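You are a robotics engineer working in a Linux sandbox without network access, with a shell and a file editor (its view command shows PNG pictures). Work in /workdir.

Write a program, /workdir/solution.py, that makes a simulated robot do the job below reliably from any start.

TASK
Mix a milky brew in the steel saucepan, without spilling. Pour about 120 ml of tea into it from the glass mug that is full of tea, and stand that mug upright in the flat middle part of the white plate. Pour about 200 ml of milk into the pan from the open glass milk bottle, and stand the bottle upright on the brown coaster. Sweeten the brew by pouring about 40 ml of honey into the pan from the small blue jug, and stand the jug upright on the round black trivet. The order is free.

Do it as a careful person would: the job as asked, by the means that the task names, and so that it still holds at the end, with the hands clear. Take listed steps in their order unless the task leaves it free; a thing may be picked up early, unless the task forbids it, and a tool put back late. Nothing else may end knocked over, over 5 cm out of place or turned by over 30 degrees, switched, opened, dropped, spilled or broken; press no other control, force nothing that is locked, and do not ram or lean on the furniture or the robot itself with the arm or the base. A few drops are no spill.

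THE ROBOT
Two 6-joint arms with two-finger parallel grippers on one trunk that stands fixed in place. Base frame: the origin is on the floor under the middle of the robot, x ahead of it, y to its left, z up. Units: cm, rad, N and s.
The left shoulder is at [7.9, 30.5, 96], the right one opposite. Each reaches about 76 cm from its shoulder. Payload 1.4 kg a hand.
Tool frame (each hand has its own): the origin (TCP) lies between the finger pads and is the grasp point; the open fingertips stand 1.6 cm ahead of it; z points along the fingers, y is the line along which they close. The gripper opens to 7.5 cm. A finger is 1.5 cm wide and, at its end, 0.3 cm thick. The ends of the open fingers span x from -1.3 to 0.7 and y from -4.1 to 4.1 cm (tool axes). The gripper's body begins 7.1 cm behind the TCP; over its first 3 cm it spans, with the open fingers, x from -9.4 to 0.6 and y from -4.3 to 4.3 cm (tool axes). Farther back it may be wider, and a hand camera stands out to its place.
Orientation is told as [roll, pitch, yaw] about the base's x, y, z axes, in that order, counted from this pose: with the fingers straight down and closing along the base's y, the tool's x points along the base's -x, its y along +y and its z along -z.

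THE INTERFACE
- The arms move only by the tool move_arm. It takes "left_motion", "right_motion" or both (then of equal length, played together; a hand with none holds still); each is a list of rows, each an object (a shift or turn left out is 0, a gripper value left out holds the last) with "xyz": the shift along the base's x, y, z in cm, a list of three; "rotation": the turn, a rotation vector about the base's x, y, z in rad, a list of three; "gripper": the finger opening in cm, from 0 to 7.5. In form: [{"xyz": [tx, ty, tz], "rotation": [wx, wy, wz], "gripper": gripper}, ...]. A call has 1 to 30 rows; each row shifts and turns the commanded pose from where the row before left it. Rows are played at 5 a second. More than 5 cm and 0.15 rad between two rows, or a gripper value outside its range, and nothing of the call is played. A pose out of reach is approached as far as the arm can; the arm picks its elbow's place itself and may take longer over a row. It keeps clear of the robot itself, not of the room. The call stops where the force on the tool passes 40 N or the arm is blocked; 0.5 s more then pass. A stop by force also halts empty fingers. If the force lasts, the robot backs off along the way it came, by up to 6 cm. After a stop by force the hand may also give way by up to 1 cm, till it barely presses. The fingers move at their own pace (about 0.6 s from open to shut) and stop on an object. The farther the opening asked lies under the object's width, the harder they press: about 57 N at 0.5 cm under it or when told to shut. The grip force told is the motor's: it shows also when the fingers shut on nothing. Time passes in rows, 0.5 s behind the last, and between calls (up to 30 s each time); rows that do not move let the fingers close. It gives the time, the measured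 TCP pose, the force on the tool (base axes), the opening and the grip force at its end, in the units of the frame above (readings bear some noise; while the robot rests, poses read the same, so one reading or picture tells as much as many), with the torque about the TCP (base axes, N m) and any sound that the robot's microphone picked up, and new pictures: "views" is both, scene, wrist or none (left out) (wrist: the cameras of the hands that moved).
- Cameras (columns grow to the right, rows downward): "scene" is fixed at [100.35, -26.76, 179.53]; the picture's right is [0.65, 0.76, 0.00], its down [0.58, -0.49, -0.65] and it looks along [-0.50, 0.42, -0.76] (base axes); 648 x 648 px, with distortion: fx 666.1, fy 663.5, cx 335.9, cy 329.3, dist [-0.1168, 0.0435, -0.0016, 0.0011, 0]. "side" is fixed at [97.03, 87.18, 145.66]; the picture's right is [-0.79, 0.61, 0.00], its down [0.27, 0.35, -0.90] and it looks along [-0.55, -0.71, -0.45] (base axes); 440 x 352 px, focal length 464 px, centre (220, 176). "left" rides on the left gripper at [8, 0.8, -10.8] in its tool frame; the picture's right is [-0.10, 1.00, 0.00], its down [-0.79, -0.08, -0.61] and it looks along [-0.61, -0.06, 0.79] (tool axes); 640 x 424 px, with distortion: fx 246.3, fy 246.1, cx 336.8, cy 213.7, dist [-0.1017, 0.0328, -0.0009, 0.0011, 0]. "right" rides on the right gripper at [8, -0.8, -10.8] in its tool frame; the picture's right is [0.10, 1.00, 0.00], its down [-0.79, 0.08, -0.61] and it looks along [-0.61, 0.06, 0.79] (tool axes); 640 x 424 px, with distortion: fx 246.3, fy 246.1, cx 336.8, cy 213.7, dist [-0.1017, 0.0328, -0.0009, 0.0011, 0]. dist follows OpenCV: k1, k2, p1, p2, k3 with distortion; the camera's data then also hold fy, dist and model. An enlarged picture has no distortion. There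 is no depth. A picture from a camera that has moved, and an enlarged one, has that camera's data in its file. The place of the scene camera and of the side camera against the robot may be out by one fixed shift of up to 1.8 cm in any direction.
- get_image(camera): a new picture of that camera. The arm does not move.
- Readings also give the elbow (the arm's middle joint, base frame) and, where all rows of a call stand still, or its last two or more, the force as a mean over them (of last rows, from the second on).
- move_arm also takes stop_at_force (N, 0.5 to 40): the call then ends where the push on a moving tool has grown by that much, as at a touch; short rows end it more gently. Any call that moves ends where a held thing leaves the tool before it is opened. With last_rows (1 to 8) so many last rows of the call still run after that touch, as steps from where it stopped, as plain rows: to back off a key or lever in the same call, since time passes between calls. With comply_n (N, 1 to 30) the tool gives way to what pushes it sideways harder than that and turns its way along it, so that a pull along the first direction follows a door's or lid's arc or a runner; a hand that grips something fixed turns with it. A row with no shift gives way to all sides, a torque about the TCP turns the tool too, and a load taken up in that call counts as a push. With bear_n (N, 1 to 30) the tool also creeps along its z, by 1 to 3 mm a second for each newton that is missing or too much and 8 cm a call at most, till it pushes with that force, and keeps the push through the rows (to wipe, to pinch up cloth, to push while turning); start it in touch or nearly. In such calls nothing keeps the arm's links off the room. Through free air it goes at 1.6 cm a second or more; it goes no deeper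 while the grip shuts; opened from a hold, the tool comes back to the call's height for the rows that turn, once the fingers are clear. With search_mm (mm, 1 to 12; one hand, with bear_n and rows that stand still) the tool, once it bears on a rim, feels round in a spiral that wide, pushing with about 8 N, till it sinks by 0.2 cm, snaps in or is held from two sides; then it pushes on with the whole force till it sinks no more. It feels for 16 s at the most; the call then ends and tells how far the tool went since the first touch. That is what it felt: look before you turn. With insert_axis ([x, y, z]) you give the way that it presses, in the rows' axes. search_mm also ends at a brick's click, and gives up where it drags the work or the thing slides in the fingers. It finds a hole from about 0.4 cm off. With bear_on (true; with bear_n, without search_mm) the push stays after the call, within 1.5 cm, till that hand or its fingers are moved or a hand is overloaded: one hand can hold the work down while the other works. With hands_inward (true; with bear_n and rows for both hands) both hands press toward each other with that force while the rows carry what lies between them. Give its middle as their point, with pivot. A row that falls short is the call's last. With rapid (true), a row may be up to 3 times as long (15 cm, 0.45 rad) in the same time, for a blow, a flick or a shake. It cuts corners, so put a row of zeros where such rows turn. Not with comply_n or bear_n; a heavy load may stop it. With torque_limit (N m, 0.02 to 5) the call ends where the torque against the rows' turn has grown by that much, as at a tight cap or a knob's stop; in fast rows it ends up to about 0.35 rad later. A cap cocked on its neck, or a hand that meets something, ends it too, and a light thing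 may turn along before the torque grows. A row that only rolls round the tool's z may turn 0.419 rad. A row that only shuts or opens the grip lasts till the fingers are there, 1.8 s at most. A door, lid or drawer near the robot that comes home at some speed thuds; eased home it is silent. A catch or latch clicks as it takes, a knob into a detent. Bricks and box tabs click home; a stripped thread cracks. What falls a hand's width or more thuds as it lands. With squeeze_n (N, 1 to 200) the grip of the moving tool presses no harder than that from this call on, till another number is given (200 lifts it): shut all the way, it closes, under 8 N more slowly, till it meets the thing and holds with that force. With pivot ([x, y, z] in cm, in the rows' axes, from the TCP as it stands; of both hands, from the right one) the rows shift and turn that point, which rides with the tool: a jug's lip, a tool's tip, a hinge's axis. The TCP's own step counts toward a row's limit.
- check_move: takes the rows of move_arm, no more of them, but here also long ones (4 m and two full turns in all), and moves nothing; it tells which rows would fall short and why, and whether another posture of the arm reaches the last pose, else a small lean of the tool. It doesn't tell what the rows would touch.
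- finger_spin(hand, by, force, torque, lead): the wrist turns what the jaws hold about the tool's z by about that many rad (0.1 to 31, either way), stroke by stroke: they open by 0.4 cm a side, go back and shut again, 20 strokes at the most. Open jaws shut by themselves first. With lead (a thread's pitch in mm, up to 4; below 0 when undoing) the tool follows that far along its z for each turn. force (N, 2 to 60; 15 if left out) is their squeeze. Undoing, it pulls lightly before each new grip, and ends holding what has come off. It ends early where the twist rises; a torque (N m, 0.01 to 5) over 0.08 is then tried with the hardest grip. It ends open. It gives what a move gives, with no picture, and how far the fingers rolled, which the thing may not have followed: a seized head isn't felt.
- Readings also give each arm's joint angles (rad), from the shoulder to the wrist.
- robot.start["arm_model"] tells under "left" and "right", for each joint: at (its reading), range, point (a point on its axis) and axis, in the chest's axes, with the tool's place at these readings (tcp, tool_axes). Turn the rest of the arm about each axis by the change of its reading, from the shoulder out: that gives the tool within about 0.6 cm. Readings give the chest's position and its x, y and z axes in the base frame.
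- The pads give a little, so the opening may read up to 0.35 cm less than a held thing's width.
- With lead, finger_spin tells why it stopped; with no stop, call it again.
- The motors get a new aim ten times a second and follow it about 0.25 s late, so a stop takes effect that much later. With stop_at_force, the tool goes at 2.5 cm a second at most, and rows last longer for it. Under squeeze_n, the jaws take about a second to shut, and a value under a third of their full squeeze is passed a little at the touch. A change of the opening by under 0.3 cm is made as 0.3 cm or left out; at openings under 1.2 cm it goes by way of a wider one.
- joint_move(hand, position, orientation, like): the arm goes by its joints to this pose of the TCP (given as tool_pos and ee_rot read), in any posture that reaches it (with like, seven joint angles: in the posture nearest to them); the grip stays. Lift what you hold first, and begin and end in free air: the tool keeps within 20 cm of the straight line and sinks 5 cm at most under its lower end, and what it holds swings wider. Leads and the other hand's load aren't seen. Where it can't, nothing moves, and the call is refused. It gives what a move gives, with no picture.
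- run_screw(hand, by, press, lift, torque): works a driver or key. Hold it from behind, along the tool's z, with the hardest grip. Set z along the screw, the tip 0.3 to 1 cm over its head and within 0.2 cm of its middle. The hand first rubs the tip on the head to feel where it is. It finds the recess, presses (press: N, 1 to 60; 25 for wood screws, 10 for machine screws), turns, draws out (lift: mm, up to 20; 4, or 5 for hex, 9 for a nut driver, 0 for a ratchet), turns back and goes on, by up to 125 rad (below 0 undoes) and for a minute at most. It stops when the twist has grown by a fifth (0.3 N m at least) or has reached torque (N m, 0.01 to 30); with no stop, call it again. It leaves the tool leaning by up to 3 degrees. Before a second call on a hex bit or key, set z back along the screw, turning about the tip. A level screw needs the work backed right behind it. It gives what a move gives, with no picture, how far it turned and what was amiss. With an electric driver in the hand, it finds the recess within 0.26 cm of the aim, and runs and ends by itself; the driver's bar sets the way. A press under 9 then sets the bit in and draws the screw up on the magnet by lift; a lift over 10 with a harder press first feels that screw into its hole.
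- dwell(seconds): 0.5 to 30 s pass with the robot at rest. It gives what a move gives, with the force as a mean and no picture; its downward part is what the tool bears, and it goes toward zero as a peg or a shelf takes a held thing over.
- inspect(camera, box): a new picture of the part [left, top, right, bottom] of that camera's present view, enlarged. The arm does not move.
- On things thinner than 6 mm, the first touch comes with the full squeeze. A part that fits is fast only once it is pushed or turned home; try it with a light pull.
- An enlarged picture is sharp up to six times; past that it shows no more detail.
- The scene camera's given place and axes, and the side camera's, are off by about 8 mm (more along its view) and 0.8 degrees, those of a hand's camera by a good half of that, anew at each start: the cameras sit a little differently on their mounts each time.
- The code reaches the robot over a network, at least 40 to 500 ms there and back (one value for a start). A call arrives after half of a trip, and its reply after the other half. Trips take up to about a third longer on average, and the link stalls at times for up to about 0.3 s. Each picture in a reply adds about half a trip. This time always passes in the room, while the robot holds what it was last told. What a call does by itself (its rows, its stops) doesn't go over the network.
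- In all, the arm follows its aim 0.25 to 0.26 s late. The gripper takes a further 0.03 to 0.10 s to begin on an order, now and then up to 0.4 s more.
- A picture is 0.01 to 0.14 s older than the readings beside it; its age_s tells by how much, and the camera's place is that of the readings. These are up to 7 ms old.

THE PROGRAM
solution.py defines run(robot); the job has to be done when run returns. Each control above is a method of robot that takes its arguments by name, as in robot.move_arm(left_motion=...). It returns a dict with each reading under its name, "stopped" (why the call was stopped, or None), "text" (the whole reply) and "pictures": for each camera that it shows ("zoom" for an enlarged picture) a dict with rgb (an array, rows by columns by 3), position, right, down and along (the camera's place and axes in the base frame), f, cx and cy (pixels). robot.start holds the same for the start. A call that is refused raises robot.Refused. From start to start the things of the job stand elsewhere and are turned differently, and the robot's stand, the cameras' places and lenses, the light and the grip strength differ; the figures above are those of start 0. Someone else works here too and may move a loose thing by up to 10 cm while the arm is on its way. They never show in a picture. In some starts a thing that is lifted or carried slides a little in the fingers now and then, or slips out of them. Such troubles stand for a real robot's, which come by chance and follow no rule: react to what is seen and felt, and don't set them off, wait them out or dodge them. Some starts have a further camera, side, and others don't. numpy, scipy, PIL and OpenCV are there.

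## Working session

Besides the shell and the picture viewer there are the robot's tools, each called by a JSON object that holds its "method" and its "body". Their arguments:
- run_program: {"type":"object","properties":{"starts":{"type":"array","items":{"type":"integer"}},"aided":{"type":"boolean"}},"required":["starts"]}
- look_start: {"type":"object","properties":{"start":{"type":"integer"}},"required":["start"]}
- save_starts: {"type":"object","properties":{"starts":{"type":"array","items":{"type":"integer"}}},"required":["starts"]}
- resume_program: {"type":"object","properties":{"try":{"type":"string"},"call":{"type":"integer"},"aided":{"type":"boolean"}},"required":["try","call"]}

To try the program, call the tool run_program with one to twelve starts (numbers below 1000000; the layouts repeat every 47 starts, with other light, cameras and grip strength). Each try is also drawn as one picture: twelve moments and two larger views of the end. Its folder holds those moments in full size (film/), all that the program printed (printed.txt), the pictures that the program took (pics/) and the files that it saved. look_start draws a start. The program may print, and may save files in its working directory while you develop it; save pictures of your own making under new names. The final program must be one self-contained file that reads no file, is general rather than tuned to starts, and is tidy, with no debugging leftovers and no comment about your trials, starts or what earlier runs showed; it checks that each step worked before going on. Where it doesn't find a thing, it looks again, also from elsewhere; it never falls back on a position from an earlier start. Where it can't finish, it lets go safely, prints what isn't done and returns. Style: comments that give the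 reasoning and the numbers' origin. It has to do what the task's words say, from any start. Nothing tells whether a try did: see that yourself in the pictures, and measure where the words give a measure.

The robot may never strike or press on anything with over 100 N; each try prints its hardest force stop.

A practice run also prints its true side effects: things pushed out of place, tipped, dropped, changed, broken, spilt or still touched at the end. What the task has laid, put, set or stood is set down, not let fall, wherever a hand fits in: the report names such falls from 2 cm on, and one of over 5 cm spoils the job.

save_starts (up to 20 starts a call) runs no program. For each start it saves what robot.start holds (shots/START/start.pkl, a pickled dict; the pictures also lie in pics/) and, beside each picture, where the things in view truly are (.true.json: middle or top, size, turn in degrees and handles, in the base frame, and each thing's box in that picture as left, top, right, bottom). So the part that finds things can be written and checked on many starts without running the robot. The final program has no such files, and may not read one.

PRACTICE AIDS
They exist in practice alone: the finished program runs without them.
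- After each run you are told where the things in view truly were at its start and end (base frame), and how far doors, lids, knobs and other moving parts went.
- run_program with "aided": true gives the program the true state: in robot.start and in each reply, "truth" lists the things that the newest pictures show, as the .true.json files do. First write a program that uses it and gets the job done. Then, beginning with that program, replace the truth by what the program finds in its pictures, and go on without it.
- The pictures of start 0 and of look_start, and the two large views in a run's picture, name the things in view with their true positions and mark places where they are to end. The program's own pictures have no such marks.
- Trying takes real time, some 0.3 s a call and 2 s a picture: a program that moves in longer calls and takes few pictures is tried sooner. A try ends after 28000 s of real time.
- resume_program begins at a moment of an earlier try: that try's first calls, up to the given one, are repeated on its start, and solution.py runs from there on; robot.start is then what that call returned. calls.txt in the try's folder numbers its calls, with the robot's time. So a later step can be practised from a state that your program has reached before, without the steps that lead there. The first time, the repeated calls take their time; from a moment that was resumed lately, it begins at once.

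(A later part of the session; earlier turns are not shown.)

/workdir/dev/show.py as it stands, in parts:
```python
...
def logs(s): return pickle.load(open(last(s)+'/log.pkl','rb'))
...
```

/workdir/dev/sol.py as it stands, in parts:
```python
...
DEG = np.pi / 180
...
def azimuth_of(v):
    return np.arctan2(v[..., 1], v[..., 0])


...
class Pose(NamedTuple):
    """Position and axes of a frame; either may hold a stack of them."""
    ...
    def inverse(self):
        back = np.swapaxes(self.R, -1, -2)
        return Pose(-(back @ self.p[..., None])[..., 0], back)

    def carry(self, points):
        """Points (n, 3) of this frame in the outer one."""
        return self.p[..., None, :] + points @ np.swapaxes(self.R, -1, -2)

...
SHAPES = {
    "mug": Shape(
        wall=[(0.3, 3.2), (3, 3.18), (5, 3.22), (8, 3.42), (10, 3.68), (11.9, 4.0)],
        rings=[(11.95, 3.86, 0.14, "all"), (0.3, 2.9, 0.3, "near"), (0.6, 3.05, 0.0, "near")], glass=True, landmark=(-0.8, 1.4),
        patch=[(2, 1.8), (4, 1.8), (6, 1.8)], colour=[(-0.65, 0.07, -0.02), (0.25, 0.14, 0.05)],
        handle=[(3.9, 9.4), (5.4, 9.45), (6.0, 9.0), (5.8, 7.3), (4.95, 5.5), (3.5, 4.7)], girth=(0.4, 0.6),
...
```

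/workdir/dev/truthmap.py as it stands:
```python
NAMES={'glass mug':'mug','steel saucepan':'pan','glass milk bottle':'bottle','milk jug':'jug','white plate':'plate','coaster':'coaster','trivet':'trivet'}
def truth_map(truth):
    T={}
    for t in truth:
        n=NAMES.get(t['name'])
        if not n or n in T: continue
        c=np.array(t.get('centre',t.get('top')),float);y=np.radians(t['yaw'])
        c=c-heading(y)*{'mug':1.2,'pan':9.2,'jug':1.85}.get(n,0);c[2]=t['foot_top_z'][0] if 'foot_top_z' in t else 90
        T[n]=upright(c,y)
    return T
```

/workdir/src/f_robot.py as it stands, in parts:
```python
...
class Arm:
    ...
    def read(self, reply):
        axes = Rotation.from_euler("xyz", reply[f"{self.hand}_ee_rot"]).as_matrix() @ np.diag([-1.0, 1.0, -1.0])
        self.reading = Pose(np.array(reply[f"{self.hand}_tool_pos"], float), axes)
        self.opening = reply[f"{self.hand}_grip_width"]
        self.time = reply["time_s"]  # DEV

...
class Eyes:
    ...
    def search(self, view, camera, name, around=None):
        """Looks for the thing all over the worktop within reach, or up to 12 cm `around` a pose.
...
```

```bash
cd /workdir/runs; grep -n -B16 -A6 "was stopped" 025_start4/out.txt | cut -c1-190; grep -v '^   #' 025_start4/out.txt | grep "^errand\|^pour\|^put\|^map"
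```

```text
118-   #132 t=204.2 right n=5 [ 44.69  25.64 101.21] F [-2.2 -2.8  1. ] w 7.5 0.0 
119-home [-0.06  0.04  0.04] [ 0.09 -0.13] 1.06
120-   #134 t=206.4 right n=7 [ 44.72  29.29 100.14] F [-11.6 -13.3  -1. ] w 7.5 0.1 
121-   #135 t=207.7 right n=4 [44.69 29.25 99.95] F [-2.8 -4.4  0.3] w 7.5 0.1 
122-home [-0.05  0.11  0.17] [-0.02 -0.15] 1.06
123-   #137 t=209.3 right n=4 [44.66 29.32 99.97] F [-6.7 -7.4 -0.7] w 7.5 0.0 
124-   #138 t=210.8 right n=4 [ 44.6   29.41 100.04] F [3.2 3.1 2.2] w 6.1 56.5 
125-shut jug 6.1
126-hold jug [-0.07 -0.06  0.12] [-0.08 -0.45 -0.13] 1.14 6.1
127-   #140 t=213.6 right n=10 [ 44.7   29.38 100.22] F [-2.1 -3.  -4.1] w 6.1 56.5 
128-   #141 t=216.2 right n=10 [ 44.64  25.61 102.5 ] F [ 7.1  8.  -2.9] w 6.1 56.1 
129-hold jug [-0.06 -0.05  0.2 ] [-0.15 -0.8  -0.23] 1.21 6.1
130-hold jug [-0.06 -0.05  0.22] [-0.22 -1.04 -0.28] 1.2 6.1
131-put jug [45.83 29.53 90.  ] 0.87
132-travel room 3.0 1
133-   #144 t=219.6 right n=10 [ 44.25  29.   100.53] F [-0.2 -1.4 -1. ] w 6.1 55.8 stopped in row 10 (right hand): the arm was blocked; the commanded pose is now the measured one stops so f
134:the right arm was stopped: stopped in row 10 (right hand): the arm was blocked; the commanded pose is now the measured one
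135-   #145 t=221.1 right n=5 [ 44.34  29.04 100.59] F [ 4.6  6.8 -2.4] w 6.1 56.5  stops so far: 1
136-hold jug [-0.07 -0.02  0.22] [-0.28 -1.45 -0.26] 1.14 6.1
137-put jug [45.83 29.53 90.  ] 1.01
138-travel room 2.5 1
139-   #147 t=222.7 right n=4 [ 44.28  29.05 101.85] F [-3.6 -6.5 -4.5] w 6.1 56.6  stops so far: 1
140-   #149 t=224.7 right n=6 [ 44.26  29.3  102.91] F [ -5.8 -10.6  -6. ] w 6.1 56.5  stops so far: 1
map trivet [ 0.8  -0.53  0.  ] 90
map plate [ 0.53 -0.88  0.  ] 3
map pan [ 0.72 -0.08  0.  ] 0
map jug [0.74 0.11 0.  ] 0
map bottle [0.82 0.32 0.  ] -92
map coaster [0.76 0.21 0.  ] 102
map mug [ 0.76 -0.21  0.  ] 2
errand jug -1.32 left 8.5 False [45.83 35.53 90.  ]
errand mug 1.69 left 6.0 True None
pour mug 2.02
put mug [ 54.53 -13.18  90.8 ] 2.19
errand jug -0.9 right 8.4 False [45.83 29.53 90.  ]
put jug [45.83 29.53 90.  ] 0.87
put jug [45.83 29.53 90.  ] 1.01
errand jug -0.7 left 8.9 True [45.83 29.53 90.  ]
pour jug 1.08
put jug [45.83 29.53 90.  ] 2.14
errand jug 0.14 left 8.4 False None
put jug [73.3  7.5 91.8] 0.3
errand bottle 0.93 left 10.8 True None
pour bottle 0.91
put bottle [46.16 49.61 90.6 ] 2.09
errand bottle 2.14 left 10.8 False None
errand bottle 2.15 left 10.8 False None
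errand bottle 2.13 left 10.8 False None
errand bottle 2.12 left 10.8 False None
errand bottle 2.12 left 10.8 False None
```

```bash
cd /workdir/dev; export OMP_NUM_THREADS=1 OPENBLAS_NUM_THREADS=1; cat > th.py <<'E'
from show import *
exec(open('truthmap.py').read())
def raw(L,call,n):
    for t in L[call-1][2].get('truth') or []:
        if NAMES.get(t['name'])==n: return t
if __name__=='__main__':
  for r in sys.argv[1].split(','):
    L,V=logs(r);n=sys.argv[2];print(r)
    for i,d in enumerate(V):
        if d['name']==n and d['tag']=='hold':
            t=raw(L,d['call'],n);p=Pose(*d['pose']);tool=Pose(*d['tool'])
            if t is None: continue
            c=p.carry(np.array([[{'mug':1.2,'jug':1.85}.get(n,0),0,SHAPES[n].height/2]]))[0]
            print(' ',i,'#',d['call'],'w',d['w'],'true-est centre',np.array(t['centre'])-c,'tilt true',t['tilt'],'est',round(np.arccos(p.R[2,2])/DEG,1),'yaw',t['yaw'],round(azimuth_of(p.R[:,0])/DEG))
E
python3 th.py 0 mug; python3 show.py 0 "hold mug" 5 330
```

```text
0
  77 # 252 w 7.11 true-est centre [-0.61 -0.05 -0.01] tilt true 1 est nan yaw -130.0 -133
  78 # 255 w 7.11 true-est centre [-0.58 -0.04 -0.16] tilt true 0 est 0.8 yaw -129.0 -132
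  79 # 256 w 7.11 true-est centre [-0.48 -0.04 -0.16] tilt true 0 est 0.8 yaw -129.0 -132
  81 # 268 w 7.11 true-est centre [-0.59  0.02  0.04] tilt true 1 est 1.0 yaw -138.0 -141
  83 # 272 w 7.11 true-est centre [-0.24 -0.13  0.04] tilt true 2 est 2.4 yaw -137.0 -140
  85 # 278 w 7.11 true-est centre [-0.13 -0.22 -0.27] tilt true 43 est 43.0 yaw -145.0 -148
  86 # 287 w 7.11 true-est centre [-0.26 -0.45  0.03] tilt true 1 est 1.1 yaw -138.0 -142
  88 # 293 w 6.92 true-est centre [ 0.39 -0.28 -0.4 ] tilt true 44 est 43.1 yaw -145.0 -148
  89 # 302 w 6.89 true-est centre [ 0.22 -0.34 -0.12] tilt true 3 est 0.8 yaw -136.0 -141
  91 # 303 w 6.89 true-est centre [ 0.22 -0.34 -0.12] tilt true 3 est 0.8 yaw -136.0 -141
  93 # 316 w 6.89 true-est centre [-0.28 -0.97 -0.64] tilt true 3 est 1.8 yaw 156.0 151/workdir/dev/th.py:14: RuntimeWarning: invalid value encountered in arccos
  print(' ',i,'#',d['call'],'w',d['w'],'true-est centre',np.array(t['centre'])-c,'tilt true',t['tilt'],'est',round(np.arccos(p.R[2,2])/DEG,1),'yaw',t['yaw'],round(azimuth_of(p.R[:,0])/DEG))
```

View /workdir/viz/m.png

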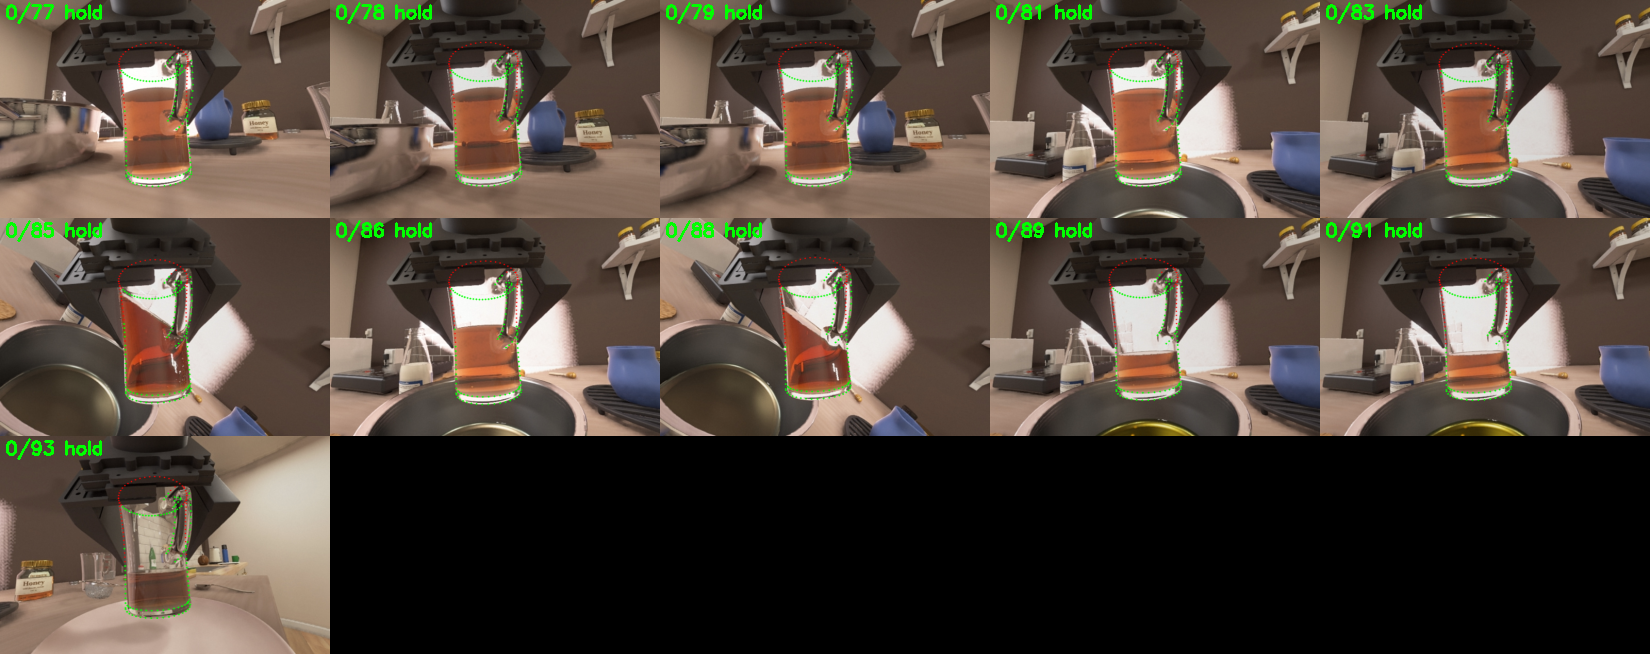

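```bash
cd /workdir/runs; python3 - <<'E'
import re,glob
for f in sorted(glob.glob('02[2-5]_*/out.txt')):
    seq=[];cur=[]
    for l in open(f):
        m=re.search(r'#(\d+) .* w ([\d.]+) ([\d.]+)',l)
        if not m: continue
        w,F=float(m[2]),float(m[3])
        if F>10:
            if not cur or abs(w-cur[-1][1])>.035: cur.append((int(m[1]),w))
        elif cur: seq.append(cur);cur=[]
    if cur: seq.append(cur)
    print(f[:11],' | '.join(' '.join(f'{w}' if k==0 else f'#{i}:{w}' for k,(i,w) in enumerate(c)) for c in seq))
E
```

```text
022_start13 6.02
022_start19 6.73 #31:6.35 #43:5.98
022_start26 6.03 #23:5.95
022_start3/ 7.1
022_start34 5.97
022_start6/ 7.07 #46:6.79
022_start9/ 7.04 #26:6.97 #27:6.67 #70:6.62
023_start1/ 6.07
023_start2/ 6.01 | 7.31 | 6.03 #252:5.95
024_start2/ 6.71 | 5.95 | 6.08 | 7.18 #374:7.12 | 6.94
024_start6/ 
025_start0/ 5.96 | 6.08 | 7.11 #289:6.92
025_start1/ 5.98 | 6.01
025_start10 6.1 | 6.0 | 6.08 | 6.86 #294:6.82 | 6.94 | 7.01 #464:6.94 | 6.69 #539:6.62 #566:6.58 | 7.07
025_start4/ 7.02 #71:6.87 #84:6.83 #91:6.73 | 6.1 | 6.02 | 6.1 #307:6.05 | 6.41 #387:6.31
025_start6/ 6.11 | 6.0 | 6.13 | 7.1 | 6.26 #380:5.81
025_start8/ 5.97 | 6.1 | 7.12 #197:6.95 #219:6.87 #233:6.73 #242:6.56 | 6.41 #270:6.27 #281:6.19 #297:5.95 #302:5.9
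```

```bash
cd /workdir/dev; export OMP_NUM_THREADS=1 OPENBLAS_NUM_THREADS=1; cat > th.py <<'E'
from show import *
exec(open('truthmap.py').read())
def raw(L,call,n):
    for t in L[call-1][2].get('truth') or []:
        if NAMES.get(t['name'])==n: return t
if __name__=='__main__':
  for r in sys.argv[1].split(','):
    L,V=logs(r);n=sys.argv[2];print(r);h0=None;lw=None
    for i,d in enumerate(V):
        if d['name']==n and d['tag']=='hold':
            t=raw(L,d['call'],n);p=Pose(*d['pose']);tool=Pose(*d['tool'])
            if t is None: continue
            if h0 is None: h0=tool.inverse()@p
            q=tool@h0;c=q.carry(np.array([[{'mug':1.2,'jug':1.85}.get(n,0),0,SHAPES[n].height/2]]))[0]
            fwd=np.cross(tool.R[:,1],q.R[:,2]);B=np.c_[fwd,tool.R[:,1],q.R[:,2]]
            print(' ',i,'#',d['call'],'w',d['w'],'true-first (fwd,side,up)',(np.array(t['centre'])-c)@B,'est up',round((p.p-q.p)@q.R[:,2],2),'tilt',t['tilt'],round(np.arccos(min(1,p.R[2,2]))/DEG),'yaw',round(t['yaw']-azimuth_of(p.R[:,0])/DEG))
E
python3 th.py 8,4 mug; python3 th.py 8 bottle | head -14;  python3 show.py 8 "hold mug" 6 280
```

```text
8
  69 # 190 w 7.12 true-first (fwd,side,up) [ 0.66  0.22 -0.07] est up -0.0 tilt 0 0 yaw -5
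  70 # 193 w 7.12 true-first (fwd,side,up) [ 0.66  0.2  -0.32] est up 0.06 tilt 1 1 yaw -5
  71 # 194 w 7.12 true-first (fwd,side,up) [ 0.66  0.2  -0.32] est up 0.06 tilt 1 1 yaw -5
  72 # 205 w 6.95 true-first (fwd,side,up) [0.2  0.64 0.  ] est up 0.06 tilt 2 0 yaw -1
  74 # 209 w 6.95 true-first (fwd,side,up) [-0.23  0.5   0.07] est up 0.09 tilt 1 1 yaw -1
  76 # 211 w 6.95 true-first (fwd,side,up) [ 0.19  0.33 -0.78] est up -0.0 tilt 43 42 yaw -1
  77 # 218 w 6.94 true-first (fwd,side,up) [-0.12  0.41  0.04] est up 0.09 tilt 1 0 yaw -2
  79 # 221 w 6.87 true-first (fwd,side,up) [ 0.26  0.25 -0.75] est up 0.09 tilt 43 42 yaw 1
  80 # 228 w 6.87 true-first (fwd,side,up) [-0.1   0.39  0.15] est up 0.15 tilt 1 0 yaw 1
  82 # 229 w 6.87 true-first (fwd,side,up) [-0.1   0.39  0.15] est up 0.15 tilt 1 0 yaw 1
  83 # 237 w 6.73 true-first (fwd,side,up) [ 0.36 -0.3   0.07] est up 0.3 tilt 2 1 yaw 4
4
  17 # 63 w 7.02 true-first (fwd,side,up) [-0.59  0.76  0.02] est up -0.0 tilt 0 0 yaw -3
  18 # 66 w 7.02 true-first (fwd,side,up) [-0.63  0.65 -0.26] est up 0.03 tilt 3 2 yaw -3
  19 # 67 w 7.02 true-first (fwd,side,up) [-0.63  0.65 -0.26] est up 0.03 tilt 3 2 yaw -3
  20 # 77 w 6.87 true-first (fwd,side,up) [-0.79 -0.2   0.34] est up 0.21 tilt 2 0 yaw 1
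  22 # 81 w 6.87 true-first (fwd,side,up) [-0.75 -0.5   0.31] est up 0.21 tilt 2 0 yaw 1
  24 # 83 w 6.87 true-first (fwd,side,up) [-0.57 -0.37  0.39] est up 0.24 tilt 40 42 yaw 0
  25 # 90 w 6.83 true-first (fwd,side,up) [-0.61 -0.73  0.4 ] est up 0.21 tilt 2 1 yaw 0
  27 # 93 w 6.73 true-first (fwd,side,up) [-0.37 -0.28  0.7 ] est up 0.75 tilt 41 42 yaw -1
  28 # 99 w 6.72 true-first (fwd,side,up) [-0.48 -0.67  0.65] est up 0.66 tilt 3 0 yaw -2
  30 # 100 w 6.72 true-first (fwd,side,up) [-0.48 -0.67  0.65] est up 0.66 tilt 3 0 yaw -2
  31 # 109 w 6.72 true-first (fwd,side,up) [ 0.06 -0.8   0.09] est up 0.57 tilt 3 1 yaw -3
8
  90 # 263 w 6.41 true-first (fwd,side,up) [ 0.24  0.31 -0.09] est up -0.0 tilt 0 1 yaw 91
  91 # 266 w 6.41 true-first (fwd,side,up) [ 0.21  0.32 -0.38] est up -0.0 tilt 0 1 yaw 92
  92 # 267 w 6.41 true-first (fwd,side,up) [ 0.21  0.32 -0.38] est up -0.0 tilt 0 1 yaw 92
  93 # 275 w 6.27 true-first (fwd,side,up) [ 0.11  0.48 -0.6 ] est up -0.42 tilt 3 1 yaw 93
  96 # 280 w 6.27 true-first (fwd,side,up) [-0.61 -3.07 -0.62] est up -0.42 tilt 1 2 yaw 93
  98 # 283 w 6.21 true-first (fwd,side,up) [-0.46 -2.14  1.55] est up -0.42 tilt 64 72 yaw 132
  99 # 290 w 6.19 true-first (fwd,side,up) [-0.41 -3.31 -0.87] est up -0.96 tilt 13 2 yaw 93
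  101 # 294 w 6.19 true-first (fwd,side,up) [-0.45 -2.11  1.54] est up -0.96 tilt 65 72 yaw 132
  102 # 301 w 5.95 true-first (fwd,side,up) [-0.43 -3.33 -1.21] est up -0.96 tilt 13 2 yaw 97
  104 # 304 w 5.9 true-first (fwd,side,up) [-0.59 -2.12  1.15] est up -0.96 tilt 64 72 yaw -226
  105 # 310 w 5.9 true-first (fwd,side,up) [-0.51 -3.41 -1.21] est up -0.96 tilt 13 2 yaw 98
  107 # 311 w 5.9 true-first (fwd,side,up) [-0.51 -3.41 -1.21] est up -0.96 tilt 13 2 yaw 98
  109 # 320 w 5.88 true-first (fwd,side,up) [-2.96 -2.01 -1.65] est up -1.23 tilt 12 2 yaw -262
```

View /workdir/viz/m.png

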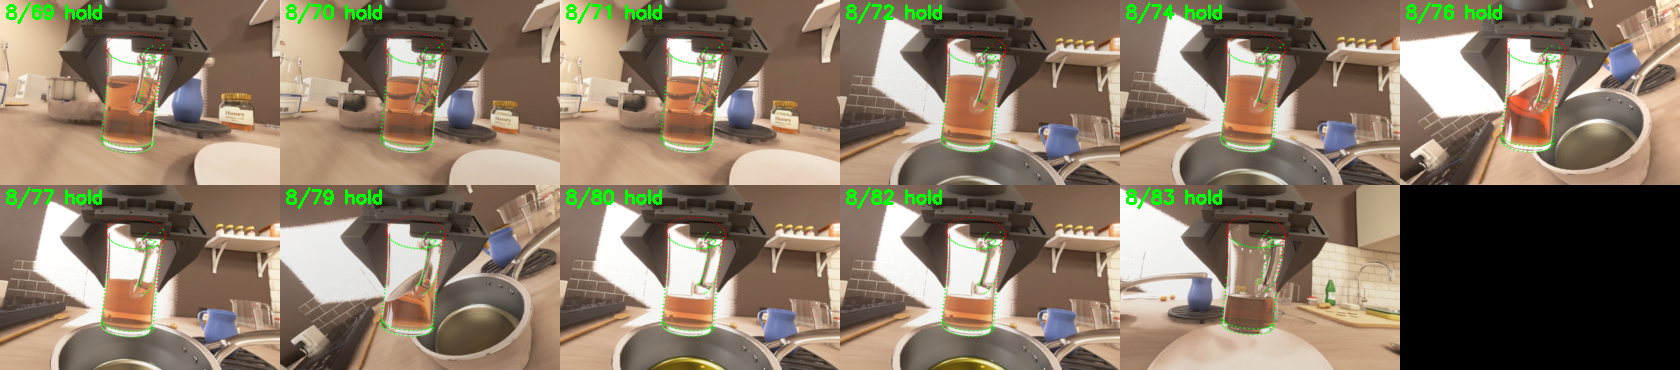

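```bash
cd /workdir; wc -l src/*.py; cat dev/build.sh; cat src/a_head.py src/b_arm.py
```

```text
  108 src/a_head.py
  146 src/b_arm.py
  244 src/c_shapes.py
  339 src/d_vision.py
   45 src/d_x.py
  287 src/e_plan.py
  322 src/f_robot.py
  387 src/g_cook.py
 1878 total
#!/bin/bash
cd /workdir/src; cat [a-g]_*.py > ../dev/sol.py; cat ../dev/sol.py "${@/#/../dev/}" > ../solution.py
"""Pours tea, milk and honey into the saucepan and stands each vessel on its mat."""

import copy
import itertools
from typing import NamedTuple

import cv2
import numpy as np
from scipy.integrate import cumulative_trapezoid
from scipy.interpolate import PchipInterpolator
from scipy.ndimage import distance_transform_edt
from scipy.optimize import least_squares
from scipy.spatial.transform import Rotation, Slerp

DEG = np.pi / 180
UP = np.array([0.0, 0.0, 1.0])
COUNTER = 90.0  # height of the worktop, cm


class Trouble(Exception):
    """A step did not work out."""


# ---------------------------------------------------------------- geometry

def unit(v):
    return v / (np.linalg.norm(v, axis=-1, keepdims=True) + 1e-12)


def turn(axis, angle=1.0):
    """Rotation matrices about `axis` by `angle` times its length (both may be arrays)."""
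    vec = np.asarray(axis, float) * np.asarray(angle, float)[..., None]
    return Rotation.from_rotvec(vec.reshape(-1, 3)).as_matrix().reshape(vec.shape + (3,))


def turn_vector(R):
    return Rotation.from_matrix(R).as_rotvec()


def heading(azimuth):
    a = np.asarray(azimuth, float)
    return np.stack([np.cos(a), np.sin(a), 0 * a], -1)


def azimuth_of(v):
    return np.arctan2(v[..., 1], v[..., 0])


def wrap(angle):
    return (angle + np.pi) % (2 * np.pi) - np.pi


def grid(xs, ys, zs):
    return np.stack(np.meshgrid(xs, ys, zs, indexing="ij"), -1).reshape(-1, 3).astype(float)


def span(half, step):
    count = int(round(half / step))
    return step * np.arange(-count, count + 1)


def spline(points, count):
    """`count` evenly spaced points on a smooth curve through the given ones."""
    points = np.array(points, float)
    run = np.r_[0, np.cumsum(np.linalg.norm(np.diff(points, axis=0), axis=1))]
    return PchipInterpolator(run, points)(np.linspace(0, run[-1], count))


class Pose(NamedTuple):
    """Position and axes of a frame; either may hold a stack of them."""
    p: np.ndarray
    R: np.ndarray

    def __matmul__(self, other):
        return Pose(self.p + (self.R @ other.p[..., None])[..., 0], self.R @ other.R)

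    def inverse(self):
        back = np.swapaxes(self.R, -1, -2)
        return Pose(-(back @ self.p[..., None])[..., 0], back)

    def carry(self, points):
        """Points (n, 3) of this frame in the outer one."""
        return self.p[..., None, :] + points @ np.swapaxes(self.R, -1, -2)

    def shifted(self, by):
        return Pose(self.p + by, self.R)

    def full(self):
        """The same with both members spread to one stack shape."""
        shape = np.broadcast_shapes(self.p.shape[:-1], self.R.shape[:-2])
        return Pose(np.broadcast_to(self.p, shape + (3,)), np.broadcast_to(self.R, shape + (3, 3)))

    def at(self, index):
        p, R = self.full()
        return Pose(p[index], R[index])


def upright(position, yaw=0.0):
    return Pose(np.asarray(position, float), turn(UP, yaw))


def chain(*paths):
    """Poses and stacks of poses joined into one stack."""
    paths = [path.full() for path in paths]
    return Pose(np.vstack([path.p.reshape(-1, 3) for path in paths]),
                np.vstack([path.R.reshape(-1, 3, 3) for path in paths]))


# ---------------------------------------------------------------- the arm's build
# Lengths and limits are those of robot.start["arm_model"] with its joints turned to zero.

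SIDE = {"left": 1.0, "right": -1.0}
UPPER_ARM, FOREARM, FOREARM_BEND, WRIST_LINK = 26.4, 25.22, 0.240, 7.4
WRIST = np.array([-4.4, 0.0, -16.63])  # where the last two joint axes cross, tool frame
LIMITS = np.array([[-2.5, -1.536, 0.035, -1.536, -1.536, -2.059],
                   [2.5, 2.059, 3.054, 1.536, 1.536, 2.059]])
STIFFNESS = np.array([8000, 8000, 8000, 1000, 1000, 1000])  # N cm per rad, measured under load
OPEN = 7.5
PARKED = 75 * DEG  # an idle arm swings this far outward, where it hides nothing


def shoulder(hand):
    """The point of the first joint's axis at shoulder height."""
    return np.array([6.0, 30.0 * SIDE[hand], 96.0])


def tool_axes(azimuth, pitch):
    """Fingers toward `azimuth`, `pitch` below the level, closing level, camera underneath."""
    return turn(UP, azimuth) @ turn([0, 1, 0], np.pi / 2 + pitch)


def joint_angles(hand, tool):
    """Inverse kinematics; out of reach, the arm is stretched toward the pose."""
    p, R = tool.full()
    wrist = p + R @ WRIST - shoulder(hand)
    swing = azimuth_of(wrist)
    M = turn(UP, -swing) @ R
    pitch = np.arctan2(M[..., 0, 2], M[..., 2, 2]) % (2 * np.pi)
    x = np.hypot(wrist[..., 0], wrist[..., 1]) - 2 - WRIST_LINK * np.sin(pitch)
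    z = wrist[..., 2] - WRIST_LINK * np.cos(pitch)
    bend = np.arccos(np.clip((x * x + z * z - UPPER_ARM ** 2 - FOREARM ** 2) / (2 * UPPER_ARM * FOREARM), -1, 1))
    lift = np.arctan2(x, z) - np.arctan2(FOREARM * np.sin(bend), UPPER_ARM + FOREARM * np.cos(bend))
    elbow = bend + FOREARM_BEND
    return np.stack([swing, lift, elbow, pitch - lift - elbow, np.arcsin(np.clip(-M[..., 1, 2], -1, 1)),
                     np.arctan2(M[..., 1, 0], M[..., 1, 1])], -1)


def joint_places(hand, angles):
    """The elbow, the first joint of the wrist, and the point where its last two axes cross."""
    slants = np.cumsum(angles[..., 1:4], -1) - [0, FOREARM_BEND, 0]
    outward = heading(angles[..., :1])
    links = outward * np.sin(slants)[..., None] + UP * np.cos(slants)[..., None]
    return shoulder(hand) + 2 * outward + np.cumsum(links * [[UPPER_ARM], [FOREARM], [WRIST_LINK]], -2)


def tool_pose(hand, angles):
    """Forward kinematics."""
    R = turn(UP, angles[..., 0]) @ turn([0, 1, 0], angles[..., 1:4].sum(-1))
    R = R @ turn([1, 0, 0], angles[..., 4]) @ turn(UP, angles[..., 5])
    return Pose(joint_places(hand, angles)[..., 2, :] - R @ WRIST, R)


def sag(hand, tool, centre):
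    """By how much each joint gives under 1 N that hangs at `centre` (tool frame)."""
    tool, angles = tool.full(), joint_angles(hand, tool)
    elbow, wrist, cross = np.moveaxis(joint_places(hand, angles), -2, 0)
    across, first = heading(angles[..., 0] + np.pi / 2), shoulder(hand) + 2 * heading(angles[..., 0])
    axes = np.stack([0 * across + UP, across, across, across, np.cross(across, unit(cross - wrist)), tool.R[..., 2]], -2)
    levers = (tool.p + tool.R @ centre)[..., None, :] - np.stack([first, first, elbow, wrist, cross, cross], -2)
    return -np.cross(axes, levers)[..., 2] / STIFFNESS


def posture(hand, tool):
    """The room left to the arm's limits (cm; below zero the pose is out of reach), and the
    centres of balls that cover the arm from the wrist to the shoulder."""
    angles = joint_angles(hand, tool)
    elbow, wrist, cross = np.moveaxis(joint_places(hand, angles), -2, 0)
    missed = np.linalg.norm(tool.p + tool.R @ WRIST - cross, axis=-1)
    stretch = np.linalg.norm(wrist - shoulder(hand) - 2 * heading(angles[..., 0]), axis=-1) + missed
    # A joint's room counts as the way that a point 22 cm from its axis could still go. With the
    # wrist under 9 cm from the first axis, that joint would have to whip round.
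    room = np.minimum.reduce([22 * np.minimum(angles - LIMITS[0], LIMITS[1] - angles).min(-1),
                              1.5 * (UPPER_ARM + FOREARM - stretch),
                              np.linalg.norm((cross - shoulder(hand))[..., :2], axis=-1) - 9])
    yaw_motor = cross + 6 * np.cross(unit(cross - wrist), heading(angles[..., 0] + np.pi / 2))
    balls = [yaw_motor] + [wrist + (elbow - wrist) * t for t in np.linspace(0, 1, 6)]
    balls += [elbow + (shoulder(hand) - elbow) * t for t in (0.25, 0.5, 0.75)]
    return room, np.stack(balls, -2)


ARM_BALL = 3.8  # radius of those balls


def hand_balls(hand, opening):
    """Balls (x, y, z, radius; tool frame) that cover the hand, measured in pictures of it.
    The fingers are triangular plates that thicken from 0.3 cm at the tip to 2.3 cm."""
    balls = []
    for z, top, thick in [(1.2, -0.7, 0.4), (0, -1.8, 0.5), (-1.2, -2.7, 0.7), (-2.4, -3.5, 1.1),
                          (-3.8, -4.9, 1.6), (-5.8, -8.5, 2.3)]:
        r = thick / 2
        for x in np.linspace(0.7 - r, top + r, int((0.7 - top) / (1 + r)) + 2):
            balls += [(x, side * (opening / 2 + r), z, r) for side in (-1, 1)]
    balls += [(x, y, -8.1, 1.0) for x in np.linspace(-0.4, -8.4, 5) for y in np.linspace(-3.3, 3.3, 5)]
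    balls += [(-4.4, 0, z, 3.0) for z in (-11.5, -14.5, -17.5, -20.5)]
    balls += [(x, 0.09 * x * SIDE[hand], -11.9, 0.7) for x in (0, 1.6, 3.2, 4.8, 6.4)]  # camera stalk
    balls += [(8.65, 0.8 * SIDE[hand], -11.6, 1.5)]  # camera
    return np.array(balls)


def sweep(hand, start, end, count=12):
    """Tool poses from `start` to `end` on an arc about the shoulder. Two poses that hold a
    vessel upright differ by a turn about the vertical, so it stays upright between them."""
    t = np.linspace(0, 1, count)
    polar, axes = [], []
    for pose in (start, end):
        wrist = pose.p + pose.R @ WRIST - shoulder(hand)
        polar.append(np.array([azimuth_of(wrist), np.hypot(*wrist[:2]), wrist[2]]))
        axes.append(turn(UP, -polar[-1][0]) @ pose.R)
    swing, radius, height = (polar[0] + (polar[1] - polar[0]) * t[:, None]).T
    R = turn(UP, swing) @ turn(turn_vector(axes[1] @ axes[0].T), t) @ axes[0]
    return Pose(shoulder(hand) + heading(swing) * radius[:, None] + UP * height[:, None] - R @ WRIST, R)


def line(start, end, count=6):
    """Tool poses on the straight line from `start` to `end`."""
    t = np.linspace(0, 1, count)
    return Pose(start.p + (end.p - start.p) * t[:, None], turn(turn_vector(end.R @ start.R.T), t) @ start.R)


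def placed(balls, pose):
    """Balls (x, y, z, radius) of a frame in the outer one."""
    centres = pose.carry(balls[:, :3])
    return np.concatenate([centres, np.broadcast_to(balls[:, 3:], centres.shape[:-1] + (1,))], -1)


def arm_screens(hand, tool, opening):
    """Balls that hide what the arm hides, grown a little to close the gaps between them."""
    links = posture(hand, tool)[1]
    links = np.concatenate([links, np.full(links.shape[:-1] + (1,), ARM_BALL + 1)], -1)
    return np.concatenate([links, placed(hand_balls(hand, opening) + [0, 0, 0, 0.45], tool)], -2)


def hanging(hand, swing):
    """The arm folded behind the worktop's edge with its fingers down, swung outward by `swing`."""
    swing *= SIDE[hand]
    return Pose(shoulder(hand) + 20 * heading(swing) + 4 * UP, tool_axes(swing, 90 * DEG))


def lookout(hand):
    """High over the worktop's edge, from where the hand's camera overlooks all within reach."""
    swing = -8 * DEG * SIDE[hand]
    return Pose(shoulder(hand) + 24 * heading(swing) + 18 * UP, tool_axes(swing, 52 * DEG))
```

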